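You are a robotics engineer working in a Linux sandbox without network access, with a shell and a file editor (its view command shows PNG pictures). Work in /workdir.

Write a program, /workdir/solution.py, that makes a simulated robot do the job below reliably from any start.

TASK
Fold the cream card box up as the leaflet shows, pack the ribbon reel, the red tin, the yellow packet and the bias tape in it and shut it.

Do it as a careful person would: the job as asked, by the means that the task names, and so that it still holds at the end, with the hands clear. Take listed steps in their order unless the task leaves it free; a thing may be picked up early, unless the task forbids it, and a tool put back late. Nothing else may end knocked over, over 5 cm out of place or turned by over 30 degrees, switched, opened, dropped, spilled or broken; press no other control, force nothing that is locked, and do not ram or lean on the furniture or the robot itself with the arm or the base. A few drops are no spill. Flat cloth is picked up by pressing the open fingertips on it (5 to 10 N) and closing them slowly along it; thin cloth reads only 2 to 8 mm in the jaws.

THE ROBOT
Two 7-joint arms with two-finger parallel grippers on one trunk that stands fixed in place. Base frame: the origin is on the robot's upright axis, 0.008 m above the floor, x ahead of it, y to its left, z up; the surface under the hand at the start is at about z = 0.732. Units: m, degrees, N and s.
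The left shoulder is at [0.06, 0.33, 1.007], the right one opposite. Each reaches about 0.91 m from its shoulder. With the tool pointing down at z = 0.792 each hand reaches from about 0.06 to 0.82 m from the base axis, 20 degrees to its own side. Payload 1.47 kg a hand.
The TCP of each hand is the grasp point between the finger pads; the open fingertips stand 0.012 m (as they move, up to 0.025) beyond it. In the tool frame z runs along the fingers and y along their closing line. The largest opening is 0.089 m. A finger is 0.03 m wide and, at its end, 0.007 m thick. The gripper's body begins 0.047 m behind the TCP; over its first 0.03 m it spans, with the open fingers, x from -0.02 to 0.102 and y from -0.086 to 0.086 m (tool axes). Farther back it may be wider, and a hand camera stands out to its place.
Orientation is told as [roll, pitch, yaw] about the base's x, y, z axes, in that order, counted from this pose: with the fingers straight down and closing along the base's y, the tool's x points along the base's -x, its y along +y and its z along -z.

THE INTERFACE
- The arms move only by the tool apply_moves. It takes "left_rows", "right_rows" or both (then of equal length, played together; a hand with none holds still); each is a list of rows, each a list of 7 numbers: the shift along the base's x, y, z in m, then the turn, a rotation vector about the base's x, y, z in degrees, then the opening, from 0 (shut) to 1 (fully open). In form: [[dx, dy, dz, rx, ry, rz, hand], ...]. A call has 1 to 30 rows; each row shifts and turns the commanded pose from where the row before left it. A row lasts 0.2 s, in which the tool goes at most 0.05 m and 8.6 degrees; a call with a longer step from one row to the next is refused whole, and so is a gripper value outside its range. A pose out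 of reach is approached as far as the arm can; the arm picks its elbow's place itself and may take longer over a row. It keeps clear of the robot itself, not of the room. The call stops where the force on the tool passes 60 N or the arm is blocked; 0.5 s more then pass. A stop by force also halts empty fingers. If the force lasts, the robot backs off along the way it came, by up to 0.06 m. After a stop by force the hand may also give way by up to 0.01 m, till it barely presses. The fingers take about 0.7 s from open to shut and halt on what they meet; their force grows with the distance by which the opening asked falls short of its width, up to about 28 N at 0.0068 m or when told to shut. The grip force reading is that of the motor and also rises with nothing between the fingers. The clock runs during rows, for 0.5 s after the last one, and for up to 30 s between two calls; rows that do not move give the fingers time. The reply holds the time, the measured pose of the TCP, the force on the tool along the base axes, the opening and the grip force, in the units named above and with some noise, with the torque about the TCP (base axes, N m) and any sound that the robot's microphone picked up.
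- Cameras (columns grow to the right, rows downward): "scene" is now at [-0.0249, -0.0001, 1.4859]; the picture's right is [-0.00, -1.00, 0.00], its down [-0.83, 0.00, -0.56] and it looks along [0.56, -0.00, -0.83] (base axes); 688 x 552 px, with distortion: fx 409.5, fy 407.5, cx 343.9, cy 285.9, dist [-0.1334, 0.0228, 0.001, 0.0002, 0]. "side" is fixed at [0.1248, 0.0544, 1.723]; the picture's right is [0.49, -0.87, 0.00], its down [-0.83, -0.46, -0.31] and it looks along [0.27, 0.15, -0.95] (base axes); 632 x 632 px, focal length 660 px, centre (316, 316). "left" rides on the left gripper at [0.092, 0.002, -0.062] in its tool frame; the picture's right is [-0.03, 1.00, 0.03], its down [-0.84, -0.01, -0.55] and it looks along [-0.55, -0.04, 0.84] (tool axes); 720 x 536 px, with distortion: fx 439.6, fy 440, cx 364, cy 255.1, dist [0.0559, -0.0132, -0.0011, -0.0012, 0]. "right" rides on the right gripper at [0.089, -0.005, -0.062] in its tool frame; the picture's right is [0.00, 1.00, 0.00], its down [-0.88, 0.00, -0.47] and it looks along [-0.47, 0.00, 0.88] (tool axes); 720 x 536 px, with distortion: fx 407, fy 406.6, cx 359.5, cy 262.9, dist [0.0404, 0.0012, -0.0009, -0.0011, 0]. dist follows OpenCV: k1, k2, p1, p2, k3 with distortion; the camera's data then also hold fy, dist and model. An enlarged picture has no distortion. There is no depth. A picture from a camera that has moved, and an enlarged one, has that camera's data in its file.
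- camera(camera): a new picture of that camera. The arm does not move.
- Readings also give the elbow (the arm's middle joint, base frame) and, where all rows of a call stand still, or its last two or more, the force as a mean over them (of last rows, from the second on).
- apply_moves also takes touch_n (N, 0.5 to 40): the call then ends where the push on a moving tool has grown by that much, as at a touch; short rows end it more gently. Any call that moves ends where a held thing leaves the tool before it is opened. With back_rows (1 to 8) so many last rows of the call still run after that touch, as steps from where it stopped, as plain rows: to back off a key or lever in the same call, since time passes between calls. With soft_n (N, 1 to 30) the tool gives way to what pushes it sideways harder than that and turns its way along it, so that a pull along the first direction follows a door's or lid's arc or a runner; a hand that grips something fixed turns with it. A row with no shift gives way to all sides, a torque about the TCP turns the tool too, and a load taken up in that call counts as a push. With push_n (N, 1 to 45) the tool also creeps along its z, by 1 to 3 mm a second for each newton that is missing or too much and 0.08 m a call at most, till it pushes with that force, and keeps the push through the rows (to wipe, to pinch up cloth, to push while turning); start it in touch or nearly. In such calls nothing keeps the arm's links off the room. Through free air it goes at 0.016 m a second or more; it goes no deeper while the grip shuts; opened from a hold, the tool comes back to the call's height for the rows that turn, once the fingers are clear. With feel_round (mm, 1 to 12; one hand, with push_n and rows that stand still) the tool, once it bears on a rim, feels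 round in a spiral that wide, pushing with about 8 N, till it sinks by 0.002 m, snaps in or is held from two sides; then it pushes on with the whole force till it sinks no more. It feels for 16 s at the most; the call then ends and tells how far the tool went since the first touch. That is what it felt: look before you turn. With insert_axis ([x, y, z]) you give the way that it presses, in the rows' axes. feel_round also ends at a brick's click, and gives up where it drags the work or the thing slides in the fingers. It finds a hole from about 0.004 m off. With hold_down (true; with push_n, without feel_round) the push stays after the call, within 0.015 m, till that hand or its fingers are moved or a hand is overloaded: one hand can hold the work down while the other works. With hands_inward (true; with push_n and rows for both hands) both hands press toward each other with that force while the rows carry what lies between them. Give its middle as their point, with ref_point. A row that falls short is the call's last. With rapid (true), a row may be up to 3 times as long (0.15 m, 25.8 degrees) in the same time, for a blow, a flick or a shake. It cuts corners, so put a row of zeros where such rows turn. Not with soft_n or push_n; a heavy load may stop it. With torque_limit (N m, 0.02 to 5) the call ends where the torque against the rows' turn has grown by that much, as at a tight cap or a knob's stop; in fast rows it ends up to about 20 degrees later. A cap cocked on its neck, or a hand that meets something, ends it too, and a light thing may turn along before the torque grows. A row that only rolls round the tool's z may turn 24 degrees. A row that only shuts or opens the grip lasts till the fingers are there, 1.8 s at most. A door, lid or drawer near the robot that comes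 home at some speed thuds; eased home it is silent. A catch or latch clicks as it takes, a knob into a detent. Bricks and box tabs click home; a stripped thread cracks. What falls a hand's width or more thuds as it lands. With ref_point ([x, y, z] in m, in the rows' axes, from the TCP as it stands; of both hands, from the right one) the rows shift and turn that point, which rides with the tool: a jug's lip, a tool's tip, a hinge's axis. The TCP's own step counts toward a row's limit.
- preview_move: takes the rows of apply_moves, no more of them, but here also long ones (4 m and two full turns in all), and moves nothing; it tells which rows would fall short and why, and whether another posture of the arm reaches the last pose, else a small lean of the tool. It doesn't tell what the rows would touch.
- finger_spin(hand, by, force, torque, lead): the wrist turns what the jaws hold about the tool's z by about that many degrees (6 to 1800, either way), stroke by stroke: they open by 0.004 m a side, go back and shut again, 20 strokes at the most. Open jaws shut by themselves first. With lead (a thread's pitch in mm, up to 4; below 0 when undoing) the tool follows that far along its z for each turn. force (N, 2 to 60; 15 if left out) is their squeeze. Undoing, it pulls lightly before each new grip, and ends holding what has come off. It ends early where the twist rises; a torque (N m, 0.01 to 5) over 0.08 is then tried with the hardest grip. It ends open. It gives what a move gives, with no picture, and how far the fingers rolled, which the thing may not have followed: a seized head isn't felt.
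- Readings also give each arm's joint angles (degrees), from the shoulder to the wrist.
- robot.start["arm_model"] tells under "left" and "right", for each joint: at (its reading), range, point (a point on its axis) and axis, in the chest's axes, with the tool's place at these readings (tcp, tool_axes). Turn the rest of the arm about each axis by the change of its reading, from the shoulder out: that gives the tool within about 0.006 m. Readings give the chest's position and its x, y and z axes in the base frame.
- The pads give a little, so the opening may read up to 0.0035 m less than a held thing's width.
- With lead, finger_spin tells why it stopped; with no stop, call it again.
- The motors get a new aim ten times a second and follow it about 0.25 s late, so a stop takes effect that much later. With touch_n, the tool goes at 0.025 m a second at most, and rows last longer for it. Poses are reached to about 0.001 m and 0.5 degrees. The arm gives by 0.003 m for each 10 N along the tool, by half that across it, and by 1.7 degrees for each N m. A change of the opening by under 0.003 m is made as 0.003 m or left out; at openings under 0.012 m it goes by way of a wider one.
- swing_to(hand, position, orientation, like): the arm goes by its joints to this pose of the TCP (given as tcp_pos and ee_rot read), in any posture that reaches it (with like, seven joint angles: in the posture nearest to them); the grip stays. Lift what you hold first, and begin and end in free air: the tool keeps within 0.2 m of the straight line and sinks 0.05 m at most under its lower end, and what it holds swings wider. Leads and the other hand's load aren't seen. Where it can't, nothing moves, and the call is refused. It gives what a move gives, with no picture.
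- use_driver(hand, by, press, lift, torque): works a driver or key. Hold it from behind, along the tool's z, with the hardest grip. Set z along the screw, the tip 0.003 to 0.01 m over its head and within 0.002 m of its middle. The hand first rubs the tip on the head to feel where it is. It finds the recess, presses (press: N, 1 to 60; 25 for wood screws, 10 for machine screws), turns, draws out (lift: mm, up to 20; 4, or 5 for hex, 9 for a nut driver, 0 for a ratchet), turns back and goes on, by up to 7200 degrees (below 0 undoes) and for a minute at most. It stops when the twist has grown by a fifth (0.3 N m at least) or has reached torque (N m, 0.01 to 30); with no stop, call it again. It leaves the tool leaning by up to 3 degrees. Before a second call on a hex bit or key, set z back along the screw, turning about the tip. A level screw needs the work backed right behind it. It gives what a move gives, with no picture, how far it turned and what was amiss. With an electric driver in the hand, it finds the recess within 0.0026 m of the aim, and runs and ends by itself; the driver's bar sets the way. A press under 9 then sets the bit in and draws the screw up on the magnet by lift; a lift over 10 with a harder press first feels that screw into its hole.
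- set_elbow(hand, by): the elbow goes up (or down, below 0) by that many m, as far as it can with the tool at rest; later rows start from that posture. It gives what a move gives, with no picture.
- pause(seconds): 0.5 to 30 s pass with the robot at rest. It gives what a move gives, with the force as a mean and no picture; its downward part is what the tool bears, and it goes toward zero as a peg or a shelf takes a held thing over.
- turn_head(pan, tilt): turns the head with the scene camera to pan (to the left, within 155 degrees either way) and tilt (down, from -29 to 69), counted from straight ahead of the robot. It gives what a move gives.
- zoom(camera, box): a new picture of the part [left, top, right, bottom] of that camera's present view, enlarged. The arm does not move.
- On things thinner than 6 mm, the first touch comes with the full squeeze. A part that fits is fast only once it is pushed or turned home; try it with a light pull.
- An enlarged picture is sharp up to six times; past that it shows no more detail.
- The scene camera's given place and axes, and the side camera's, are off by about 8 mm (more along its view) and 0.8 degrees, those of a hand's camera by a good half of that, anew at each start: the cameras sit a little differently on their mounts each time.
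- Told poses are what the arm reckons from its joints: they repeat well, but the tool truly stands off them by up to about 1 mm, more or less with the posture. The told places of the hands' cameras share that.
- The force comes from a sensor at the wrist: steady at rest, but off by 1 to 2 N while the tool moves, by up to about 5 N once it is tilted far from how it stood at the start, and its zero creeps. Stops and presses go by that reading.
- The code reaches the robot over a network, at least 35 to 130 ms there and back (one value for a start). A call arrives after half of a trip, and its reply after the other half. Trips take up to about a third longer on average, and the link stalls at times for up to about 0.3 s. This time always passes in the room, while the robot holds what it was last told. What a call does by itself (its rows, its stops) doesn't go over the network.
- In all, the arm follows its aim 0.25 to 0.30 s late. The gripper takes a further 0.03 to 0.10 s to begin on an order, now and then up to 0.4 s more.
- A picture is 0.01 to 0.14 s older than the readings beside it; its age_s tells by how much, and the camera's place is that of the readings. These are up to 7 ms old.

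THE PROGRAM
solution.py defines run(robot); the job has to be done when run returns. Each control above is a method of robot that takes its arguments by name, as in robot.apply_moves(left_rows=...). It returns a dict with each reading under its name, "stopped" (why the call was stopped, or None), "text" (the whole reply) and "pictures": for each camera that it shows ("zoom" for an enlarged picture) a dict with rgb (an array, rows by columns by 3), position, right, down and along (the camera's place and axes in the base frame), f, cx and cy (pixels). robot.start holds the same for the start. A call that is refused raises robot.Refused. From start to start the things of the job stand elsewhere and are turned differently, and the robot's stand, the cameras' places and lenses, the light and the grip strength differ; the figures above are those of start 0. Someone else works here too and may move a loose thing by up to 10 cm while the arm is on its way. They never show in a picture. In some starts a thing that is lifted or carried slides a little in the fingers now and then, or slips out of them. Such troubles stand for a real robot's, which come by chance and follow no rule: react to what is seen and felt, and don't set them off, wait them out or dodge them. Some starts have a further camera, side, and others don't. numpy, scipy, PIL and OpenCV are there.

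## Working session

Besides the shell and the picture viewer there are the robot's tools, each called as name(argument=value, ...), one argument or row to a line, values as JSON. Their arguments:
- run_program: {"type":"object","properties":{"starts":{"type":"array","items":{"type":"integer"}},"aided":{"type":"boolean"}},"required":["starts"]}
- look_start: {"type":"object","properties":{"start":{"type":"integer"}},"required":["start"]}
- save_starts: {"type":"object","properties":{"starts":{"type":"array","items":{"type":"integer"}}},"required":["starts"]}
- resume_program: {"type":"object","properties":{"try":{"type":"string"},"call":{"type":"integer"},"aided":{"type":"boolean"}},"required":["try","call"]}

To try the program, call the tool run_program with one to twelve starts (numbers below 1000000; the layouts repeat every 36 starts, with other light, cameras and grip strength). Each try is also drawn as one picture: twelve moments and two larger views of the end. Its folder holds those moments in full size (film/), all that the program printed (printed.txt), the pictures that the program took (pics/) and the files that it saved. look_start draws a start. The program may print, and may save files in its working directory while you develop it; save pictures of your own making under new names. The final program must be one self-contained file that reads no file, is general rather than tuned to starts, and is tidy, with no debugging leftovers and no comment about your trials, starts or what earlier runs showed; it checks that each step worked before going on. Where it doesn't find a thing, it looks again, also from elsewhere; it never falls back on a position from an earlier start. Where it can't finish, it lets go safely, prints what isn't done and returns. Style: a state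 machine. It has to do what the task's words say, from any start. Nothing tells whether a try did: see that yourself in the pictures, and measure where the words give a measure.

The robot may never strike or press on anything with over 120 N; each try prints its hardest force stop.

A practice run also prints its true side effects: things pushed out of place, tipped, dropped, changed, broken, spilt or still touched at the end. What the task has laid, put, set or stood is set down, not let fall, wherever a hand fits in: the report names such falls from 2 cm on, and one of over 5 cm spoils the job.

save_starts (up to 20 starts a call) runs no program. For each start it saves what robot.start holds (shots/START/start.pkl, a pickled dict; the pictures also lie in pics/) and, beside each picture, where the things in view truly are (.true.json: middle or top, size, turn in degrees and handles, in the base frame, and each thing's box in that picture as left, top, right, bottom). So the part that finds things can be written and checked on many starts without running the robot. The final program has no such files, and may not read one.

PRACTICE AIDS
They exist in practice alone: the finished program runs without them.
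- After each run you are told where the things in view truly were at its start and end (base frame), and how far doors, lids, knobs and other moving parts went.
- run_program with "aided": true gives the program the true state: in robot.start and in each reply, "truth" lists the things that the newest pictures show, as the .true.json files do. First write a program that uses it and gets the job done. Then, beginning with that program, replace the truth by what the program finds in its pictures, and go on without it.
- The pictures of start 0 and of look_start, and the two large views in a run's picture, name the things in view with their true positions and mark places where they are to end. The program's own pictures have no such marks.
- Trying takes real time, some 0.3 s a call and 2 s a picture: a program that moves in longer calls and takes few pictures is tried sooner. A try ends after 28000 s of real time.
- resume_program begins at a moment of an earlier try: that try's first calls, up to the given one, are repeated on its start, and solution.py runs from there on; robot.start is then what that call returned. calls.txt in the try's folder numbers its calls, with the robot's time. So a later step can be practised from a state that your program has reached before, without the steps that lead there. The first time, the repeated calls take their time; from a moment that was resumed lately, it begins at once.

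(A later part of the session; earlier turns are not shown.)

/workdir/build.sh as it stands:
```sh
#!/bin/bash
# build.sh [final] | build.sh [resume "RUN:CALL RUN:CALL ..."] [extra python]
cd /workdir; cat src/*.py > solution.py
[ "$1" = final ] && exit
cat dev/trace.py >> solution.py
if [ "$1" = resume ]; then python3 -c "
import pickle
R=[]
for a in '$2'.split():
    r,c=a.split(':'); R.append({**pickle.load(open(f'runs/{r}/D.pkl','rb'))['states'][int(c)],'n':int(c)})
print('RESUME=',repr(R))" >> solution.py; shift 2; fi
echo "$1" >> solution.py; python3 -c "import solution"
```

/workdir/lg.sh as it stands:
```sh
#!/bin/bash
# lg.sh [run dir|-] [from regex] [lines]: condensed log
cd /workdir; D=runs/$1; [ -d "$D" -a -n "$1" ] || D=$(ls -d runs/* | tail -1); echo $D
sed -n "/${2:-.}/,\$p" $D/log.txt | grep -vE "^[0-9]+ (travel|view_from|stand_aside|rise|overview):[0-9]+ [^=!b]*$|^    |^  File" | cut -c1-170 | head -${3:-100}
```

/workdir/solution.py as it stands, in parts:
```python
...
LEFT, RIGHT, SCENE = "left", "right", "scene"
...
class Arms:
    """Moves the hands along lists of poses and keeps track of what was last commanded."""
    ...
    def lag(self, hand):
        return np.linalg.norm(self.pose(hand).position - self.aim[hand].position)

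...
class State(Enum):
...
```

View /workdir/m.png

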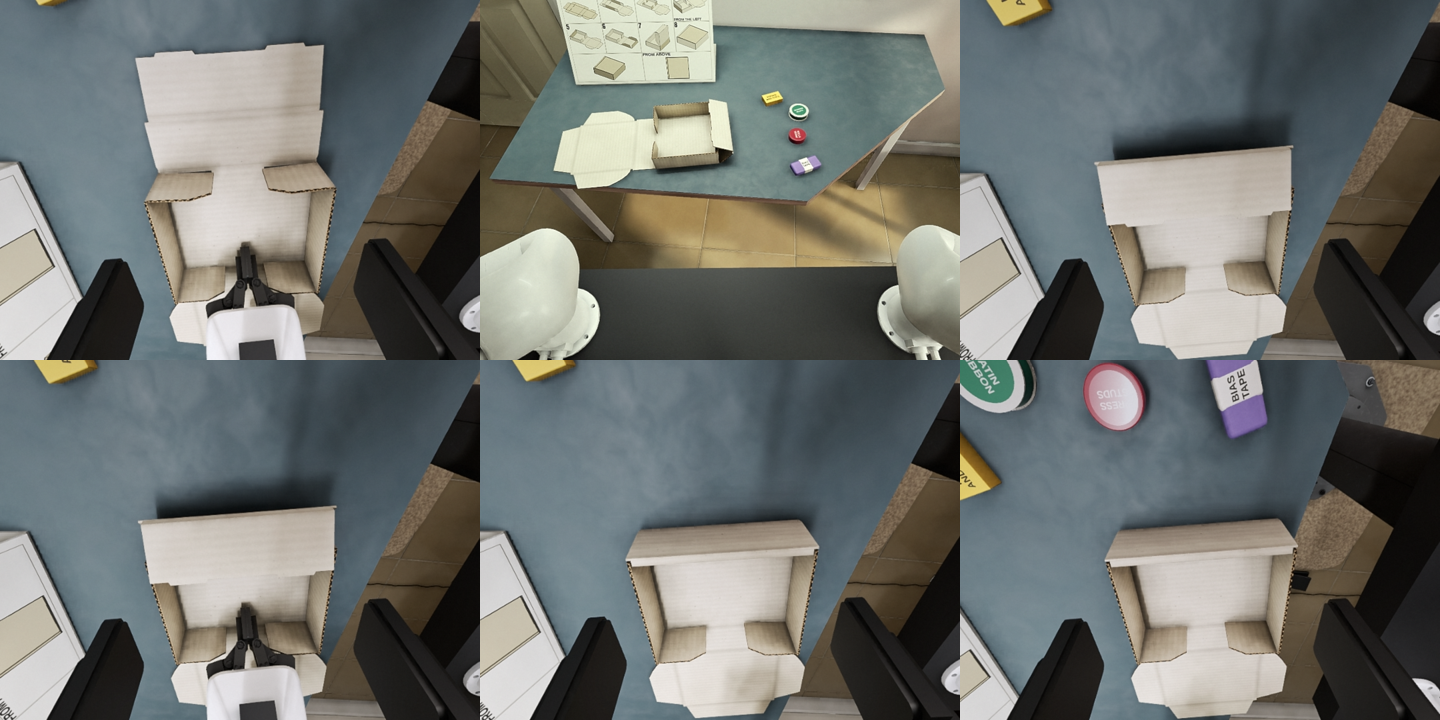

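```bash
cd /workdir && cat dev/trace.py | head -80; grep -l "arm was blocked" runs/*/printed.txt | tail -20; grep -h "arm was blocked" runs/1[2-9]*/printed.txt | sort | uniq -c
```

```text
# ======== development tracing (not part of the final program)
import sys, pickle, traceback, time
np.set_printoptions(precision=1, suppress=True, linewidth=200)
_NAMES=dict(zip(['right side','left side','right front ear','left front ear','right back ear','left back ear','front wall','wall top','inner wall','back wall','lid','right lid wing','left lid wing','lid flap'],'Sr Sl EFr EFl EBr EBl F T I B L Wr Wl Fl'.split()))
_T={}; _prev={}; _V=[]; _job=[None]; _n=[0]
def _f(a,p=0): return ','.join('%.*f'%(p,x) for x in a)
_call=Arms.call
def _traced(self,control,**kw):
    r=_call(self,control,**kw); _n[0]+=1; job=_job[0]
    tr=r.get('truth') or []
    for t in tr if isinstance(tr,list) else tr['things']: _T[t['name']]=t
    st=[f for f in traceback.extract_stack()[:-1] if f.name not in('move','move_both','_finemove','<listcomp>','play','view')]
    o='%d %s:%d %s'%(_n[0],st[-1].name,st[-1].lineno,'' if control=='apply_moves' else control)
    for h in HANDS:
        if h+'_rows' in kw or control=='pause':
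            p=self.pose(h); o+=' %s(%s) w%.1f F(%s)'%(h[0],_f(job.box.local(p.position+p.axes[:,2]*tip_length(p.opening)),1),p.opening,_f(job.force(h),1))
            if self.grip(h)>1 and 20<p.opening<85: o+=' g%.1f'%self.grip(h)
    for n,k in _NAMES.items():
        t=_T.get('cream card box '+n)
        if t and abs(t['now']-_prev.get(k,0))>FINE: o+=' %s=%.*f'%(k,FINE<1,t['now']); _prev[k]=t['now']
    t=_T.get('cream card box')
    if t:
        e=np.r_[job.box.local(1000*np.array(t['centre']))[:2],wrap(t['yaw']-job.box.yaw,180),t['tilt']]
        if abs(e-_prev.get('e',0)).max()>.9: o+=' box(%s)'%_f(e,1); _prev['e']=e
    for l in r['text'].split('\n'):
        if l.startswith(('stopped','heard')) or 'out of reach' in l: o+=' !touch' if 'as much as' in l else ' !!'+l[:140]
    print(o)
    for k,p in (r.get('pictures') or {}).items():
        _V.append(dict(n=_n[0],cam=kw['camera'],pic={**p,'rgb':cv2.imencode('.png',p['rgb'])[1]},truth=dict(_T),box=tuple(job.box),folds=dict(job.bench.folds),where=[f.name for f in st[-4:]]))
    return r
Arms.call=_traced
def _spy(name,fmt):
    g=globals()[name]
    def w(*a,**k):
        r=g(*a,**k); print('  #',name,fmt(r)); return r
    globals()[name]=w
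def _sb(r):
    t=_T.get('cream card box'); e=' err(%s)'%_f(np.r_[r.box.local(1000*np.array(t['centre']))[:2],wrap(t['yaw']-r.box.yaw,180)],1) if t else ''
    return '%s n%d share %.2f doubt %.1f%s'%(_f(r.box,1),len(r.match.points),r.match.share,r.doubt,e)
_spy('sight_box',_sb); _spy('calibrate',lambda r:_f([*r[0],r[1]],2)); _spy('choose_place',_f); _mf=measure_fold; _spy('measure_fold',lambda r:'%d'%r)
_cl=Bench.check_lid
def _check_lid(self):
    try: _cl(self)
    finally: print('  # lid',self.folds['back'],self.folds['lid'])
Bench.check_lid=_check_lid
_mi=Bench.measure_items
def _measure(self,view):
    seen=_mi(self,view); o=''
    for n in seen:
        it=self.items[n]; t=_T.get(n); o+=' %s(%s|%.0fx%.0f%s)'%(n.split()[1],_f(self.box.local(it.centre)[:2]),it.length,it.width,' e%.0f'%span(it.centre-1000*np.array(t['centre'])) if t else '')
    print('  # items',o); return seen
Bench.measure_items=_measure
def _fm(views,name,*a,_g=find_middle):
    r=_g(views,name,*a); b=_job[0].box; t=_T.get(name)
    print('  # middle',name,None if r is None else _f(b.local(r)),'true',t and (_f(b.local(1000*np.array(t['centre']))),t.get('tilt'))); return r
find_middle=_fm
for _s in list(State)[:-1]:
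    def _mk(name):
        g=getattr(Job,name)
        def w(self): print('==',name,'call',_n[0],'t',self.arms.readings['time_s']); _save(self,name); return g(self)
        return w
    setattr(Job,_s.name.lower(),_mk(_s.name.lower()))
_S={}
def _save(job,name):
    b=job.bench
    _S[_n[0]]=dict(state=name,box=tuple(map(float,b.box)),folds=dict(b.folds),items={n:(i.centre.tolist(),*map(float,i[2:])) for n,i in b.items.items()},cams={k:(c.mount.tolist(),None if c.white is None else c.white.tolist(),None if c.white is None else float(c.table_blue)) for k,c in b.cameras.items()},
        room=None if b.room is None else cv2.imencode('.png',(b.room>0).astype(np.uint8))[1].tobytes(),aim={h:[np.array(x).tolist() for x in p] for h,p in job.arms.aim.items()},seats={h:[np.array(x).tolist() for x in p] for h,p in job.seats.items()})
TRIED=(); RESUME=None; STOP=None; FINE=1.5
def run(robot):
    sys.stdout=open('log.txt','w',buffering=1)
    job=_job[0]=Job(robot); state=State.SURVEY
    if RESUME:
        R=min(RESUME,key=lambda R:sum(span(np.array(R['aim'][h][0])-job.arms.pose(h).position) for h in HANDS)); b=job.bench; state=State[R['state'].upper()]; b.box=Frame(*R['box']); b.folds=R['folds']; _n[0]=R['n']
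        b.items={n:Item(n,np.array(v[0]),*v[1:]) for n,v in R['items'].items()}
        for k,(m,w,t) in R['cams'].items():
            c=b.cameras[k]=Camera(1); c.mount=np.array(m); c.white=np.array(w,np.float32); c.table_blue=t
        b.room=WORKSPACE.distance(cv2.imdecode(np.frombuffer(R['room'],np.uint8),0)==0)
        b.from_obstacles=b.room*0+999
runs/188_start1172/printed.txt
      1 Setback in rolling the inner wall into its slots: the move was stopped: stopped in row 25 (right hand): the arm was blocked; the commanded pose is now the measured one.
```

```bash
cd /workdir && sed -n 80,110p dev/trace.py; cat > dev/joints.py <<'E'
_c3=Arms.call
def _finemove(self,control,**kw):
    r=_c3(self,control,**kw)
    if _job[0].state is State.INNER_WALL and control=='apply_moves':
        print('    rows',{k:len(v) for k,v in kw.items() if 'rows' in k},'t',r['time_s'],'J',self.readings['right_joint angles'],'lag %.1f'%self.lag(RIGHT),'T',self.readings['right_torque'],'LF',self.readings['left_force'])
        if r['stopped']: print(r['text'])
    return r
Arms.call=_finemove
STOP='place_tray'
E
./build.sh "$(cat dev/joints.py)"; grep -n "STOP" solution.py
```

```text
        b.from_obstacles=b.room*0+999
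        job.placed={n for n,i in b.items.items() if state is State.PACK and b.in_box(i)}; job.tried=set(TRIED)
        P=lambda v:Pose(np.array(v[0]),v[1],np.array(v[2]),v[3])
        job.arms.aim={h:P(v) for h,v in R['aim'].items()}; job.seats={h:P(v) for h,v in R['seats'].items()}
    if STOP: setattr(Job,STOP,lambda self:State.DONE)
    job.state=state
    try: job.run()
    except Exception: traceback.print_exc(file=sys.stdout)
    print('END',' '.join('%s=%.0f'%(k,_T['cream card box '+n]['now']) for n,k in _NAMES.items() if 'cream card box '+n in _T))
    pickle.dump(dict(views=_V,states=_S),open('D.pkl','wb'))
def ONCE():
    def r(self,state): raise RuntimeError('no retry')
    Job.recover=r
def FAIL(name,times=1):
    g=getattr(Job,name); k=[0]
    def w(self,*a):
        k[0]+=1
        if k[0]<=times: raise Setback('forced')
        return g(self,*a)
    setattr(Job,name,w)
1863:TRIED=(); RESUME=None; STOP=None; FINE=1.5
1877:    if STOP: setattr(Job,STOP,lambda self:State.DONE)
1901:STOP='place_tray'
```

run_program(
  starts=[1172],
  aided=true,
)

```text
start 1172: the program ran to its end; ended at 395 s after 186 calls; force stops 0; side effects: none; picture: runs/189_start1172/film.png
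truly, at the start (base frame, m): cream card box middle [0.55, 0.173, 0.745], turned -7.0 degrees; ribbon reel middle [0.604, -0.174, 0.753], turned 110.0 degrees; cream card box inside top [0.55, 0.174, 0.746], turned -7.0 degrees; red tin middle [0.394, 0.034, 0.753], turned 7.0 degrees; yellow packet middle [0.524, -0.072, 0.752], turned -93.0 degrees; bias tape middle [0.42, -0.171, 0.752], turned -68.0 degrees; cream card box back wall middle [0.563, 0.28, 0.745], turned to -0.0 degrees (shut 90.0, open 0.0); cream card box right back ear middle [0.675, 0.266, 0.745], turned to 0.0 degrees (shut 90.0, open 0.0); cream card box right side middle [0.662, 0.159, 0.745], turned to -0.0 degrees (shut 90.0, open 0.0); leaflet middle [0.834, 0.274, 0.876], turned -89.0 degrees; cream card box lid middle [0.575, 0.382, 0.745], turned to 0.0 degrees (shut 90.0, open 0.0); cream card box right lid wing middle [0.678, 0.373, 0.745], turned to 0.0 degrees (shut 90.0, open 0.0); cream card box left back ear middle [0.451, 0.293, 0.745], turned to 0.0 degrees (shut 90.0, open 0.0); cream card box left side middle [0.438, 0.186, 0.745], turned to -0.0 degrees (shut 90.0, open 0.0); cream card box front wall middle [0.537, 0.065, 0.745], turned to -0.0 degrees (shut 90.0, open 0.0); cream card box right front ear middle [0.649, 0.052, 0.745], turned to -0.0 degrees (shut 90.0, open 0.0)
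truly, at the end (base frame, m): cream card box middle [0.512, 0.14, 0.745], turned 6.0 degrees; ribbon reel middle [0.604, -0.174, 0.753], turned 110.0 degrees; cream card box inside top [0.512, 0.141, 0.746], turned 6.0 degrees; red tin middle [0.515, -0.16, 0.753], turned 7.0 degrees; yellow packet middle [0.658, -0.105, 0.752], turned -69.0 degrees; bias tape middle [0.42, -0.171, 0.752], turned -68.0 degrees; cream card box wall top middle [0.52, 0.062, 0.798], turned to 84.8 degrees (shut 90.0, open 0.0); cream card box inner wall middle [0.52, 0.065, 0.772], turned to 94.4 degrees (shut 90.0, open 0.0); cream card box front wall middle [0.521, 0.058, 0.772], turned to 89.5 degrees (shut 90.0, open 0.0); cream card box right front ear middle [0.577, 0.067, 0.771], turned to 89.6 degrees (shut 90.0, open 0.0); cream card box right side middle [0.598, 0.148, 0.772], turned to 90.7 degrees (shut 90.0, open 0.0); cream card box left front ear middle [0.463, 0.056, 0.772], turned to 89.6 degrees (shut 90.0, open 0.0); cream card box left side middle [0.426, 0.131, 0.772], turned to 89.0 degrees (shut 90.0, open 0.0); cream card box lid middle [0.491, 0.35, 0.745], turned to -0.0 degrees (shut 90.0, open 0.0); cream card box right back ear middle [0.561, 0.223, 0.771], turned to 91.0 degrees (shut 90.0, open 0.0); cream card box left back ear middle [0.447, 0.21, 0.772], turned to 92.5 degrees (shut 90.0, open 0.0)
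truly, parts that move: cream card box back wall turns from 90 (shut) to 0 (open) degrees: -0 at the start, -0 to -0 on the way, 0 at the end; cream card box right back ear turns from 90 (shut) to 0 (open) degrees: 0 at the start, -44.8 to 170.9 on the way, 91 at the end; cream card box right side turns from 90 (shut) to 0 (open) degrees: -0 at the start, -0 to 151 on the way, 90.7 at the end; cream card box lid turns from 90 (shut) to 0 (open) degrees: 0 at the start, 0 to 0 on the way, -0 at the end; cream card box right lid wing turns from 90 (shut) to 0 (open) degrees: 0 at the start, 0 to 0 on the way, 0 at the end; cream card box left back ear turns from 90 (shut) to 0 (open) degrees: 0 at the start, -29.2 to 172 on the way, 92.5 at the end; cream card box left side turns from 90 (shut) to 0 (open) degrees: -0 at the start, -0 to 147.2 on the way, 89 at the end; cream card box front wall turns from 90 (shut) to 0 (open) degrees: -0 at the start, -0 to 90.8 on the way, 89.5 at the end
```

```bash
cd /workdir && ./build.sh final && ./lg.sh 189_start1172 "== front_wall" 130
```

```text
runs/189_start1172
== front_wall call 156 t 319.9
159 pry:1226  r(0.0,-150.7,3.2) w88.8 F(-0.6,-3.2,5.5)
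160 bear:626  l(-2.1,46.2,7.3) w0.0 F(-0.9,5.9,37.5)
161 pry:1230  r(-0.0,-148.4,3.0) w89.2 F(-1.1,-17.7,6.8)
162 pry:1230  r(-0.0,-148.3,3.0) w89.2 F(-0.4,-16.3,6.3)
163 pry:1235  r(-0.1,-124.3,46.9) w89.2 F(0.4,-9.1,8.3) T=14 I=45
164 pry:1237  r(-0.3,-153.0,24.1) w88.4 F(0.4,-0.2,0.1) T=2 I=19
165 front_wall:1360  r(-0.3,-54.6,93.0) w88.8 F(-0.3,-2.1,2.4) F=62 T=10 I=35
166 front_wall:1362  r(-0.5,-137.2,60.8) w88.4 F(0.2,-0.5,0.2) F=28 T=2 I=19
== inner_wall call 166 t 343.1
169 roll_wall:1394  r(27.9,-80.2,87.5) w88.8 F(-2.7,-3.0,4.9) EFl=99 F=91 T=22 I=43
170 roll_wall:1400  r(30.9,-45.3,49.3) w88.8 F(1.3,3.6,1.8) EFr=91 EFl=89 F=86 T=59 I=84
171 roll_wall:1400  r(31.8,-56.1,45.6) w88.4 F(2.2,3.5,0.8) F=89 I=103
172 bear:626  l(-2.1,45.9,7.6) w0.0 F(0.1,-3.9,37.1)
173 bear:626  l(-2.1,45.9,7.6) w0.0 F(-1.8,-6.1,39.5) I=104
174 bear:626  l(-2.1,45.9,7.6) w0.0 F(0.0,-6.7,38.6)
175 bear_on:1428  r(32.8,-66.4,44.4) w88.8 F(1.1,6.1,2.4) F=90 I=119
176 bear_on:1428  r(32.7,-66.9,44.8) w88.8 F(2.5,13.1,2.1)
177 bear_on:1428  r(30.3,-66.0,39.1) w89.6 F(-1.7,8.5,4.6)
178 bear_on:1428  r(30.1,-65.9,35.9) w89.2 F(-6.7,8.2,14.2) EFr=90 T=65 I=115
179 bear_on:1428  r(31.3,-65.6,31.0) w89.6 F(-2.8,10.1,38.6) T=87 I=94 !!heard: click, click
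180 latch_wall:1444  r(30.4,-65.1,32.2) w88.8 F(0.3,-0.2,1.5) !!stopped in row 7 (right hand): the held thing left the tool; the commanded pose is now the measured one
time_s: 382.9
left_tcp_pos: [0.5019, 0.195, 0.7742]
left_ee_rot: [1.7, -20.3, -85.4]
left_force: [-1.8, 2.5, 2.9]
left_torque: [0.0, 0.01, 0.02]
left_width: 0.0
left_grasp_force: 21.6
left_joint angles: [-52.2, 33.8, 59.4, 136.3, -23.1, 22.4, 117.4]
left_elbow: [0.2091, 0.4489, 1.235]
right_tcp_pos: [0.5408, 0.0793, 0.7857]
right_ee_rot: [-33.1, -0.1, 86.7]
right_force: [0.3, -0.2, 1.5]
right_torque: [0.03, -0.14, 0.0]
right_width: 0.0888
right_grasp_force: 0.5
right_joint angles: [79.9, 43.0, -38.5, 110.0, -8.6, 14.8, 155.4]
right_elbow: [0.133, -0.1091, 1.1929]
right joints allow a turn about the tool's z of: [70.0, -360.0]
chest position: [-0.0001, 0.0001, 1.0069]
chest axes: [[1.0, 0.0001, 0.0001], [-0.0001, 1.0, 0.0], [-0.0001, 0.0, 1.0]]
head pan, tilt: [0.0, 54.9]
stopped in row 7 (right hand): the held thing left the tool; the commanded pose is now the measured one
181 take_stop:680 pause l(-3.0,46.2,8.0) w0.0 F(-2.6,1.8,4.0) r(30.6,-65.1,32.1) w88.8 F(-1.3,-1.2,2.9)
182 take_stop:688  l(-2.8,46.4,7.7) w0.0 F(-1.7,-4.6,40.0)
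183 latch_wall:1444  r(30.7,-65.2,32.9) w89.2 F(-2.0,2.0,-0.6)
184 latch_wall:1449  r(32.8,-56.6,94.0) w88.4 F(0.5,0.1,0.5) T=85
185 unload:1191  l(-0.8,46.2,7.8) w0.0 F(-3.7,1.4,5.8)
The box is folded, packed and shut.
END Sr=91 Sl=89 EFr=90 EFl=90 EBr=91 EBl=92 F=90 T=85 I=94 B=0 L=-0 Wr=0 Wl=0 Fl=-0
```

```bash
cd /workdir && cmp solution.py bak/final_v9.py && echo same
```

```text
same
```

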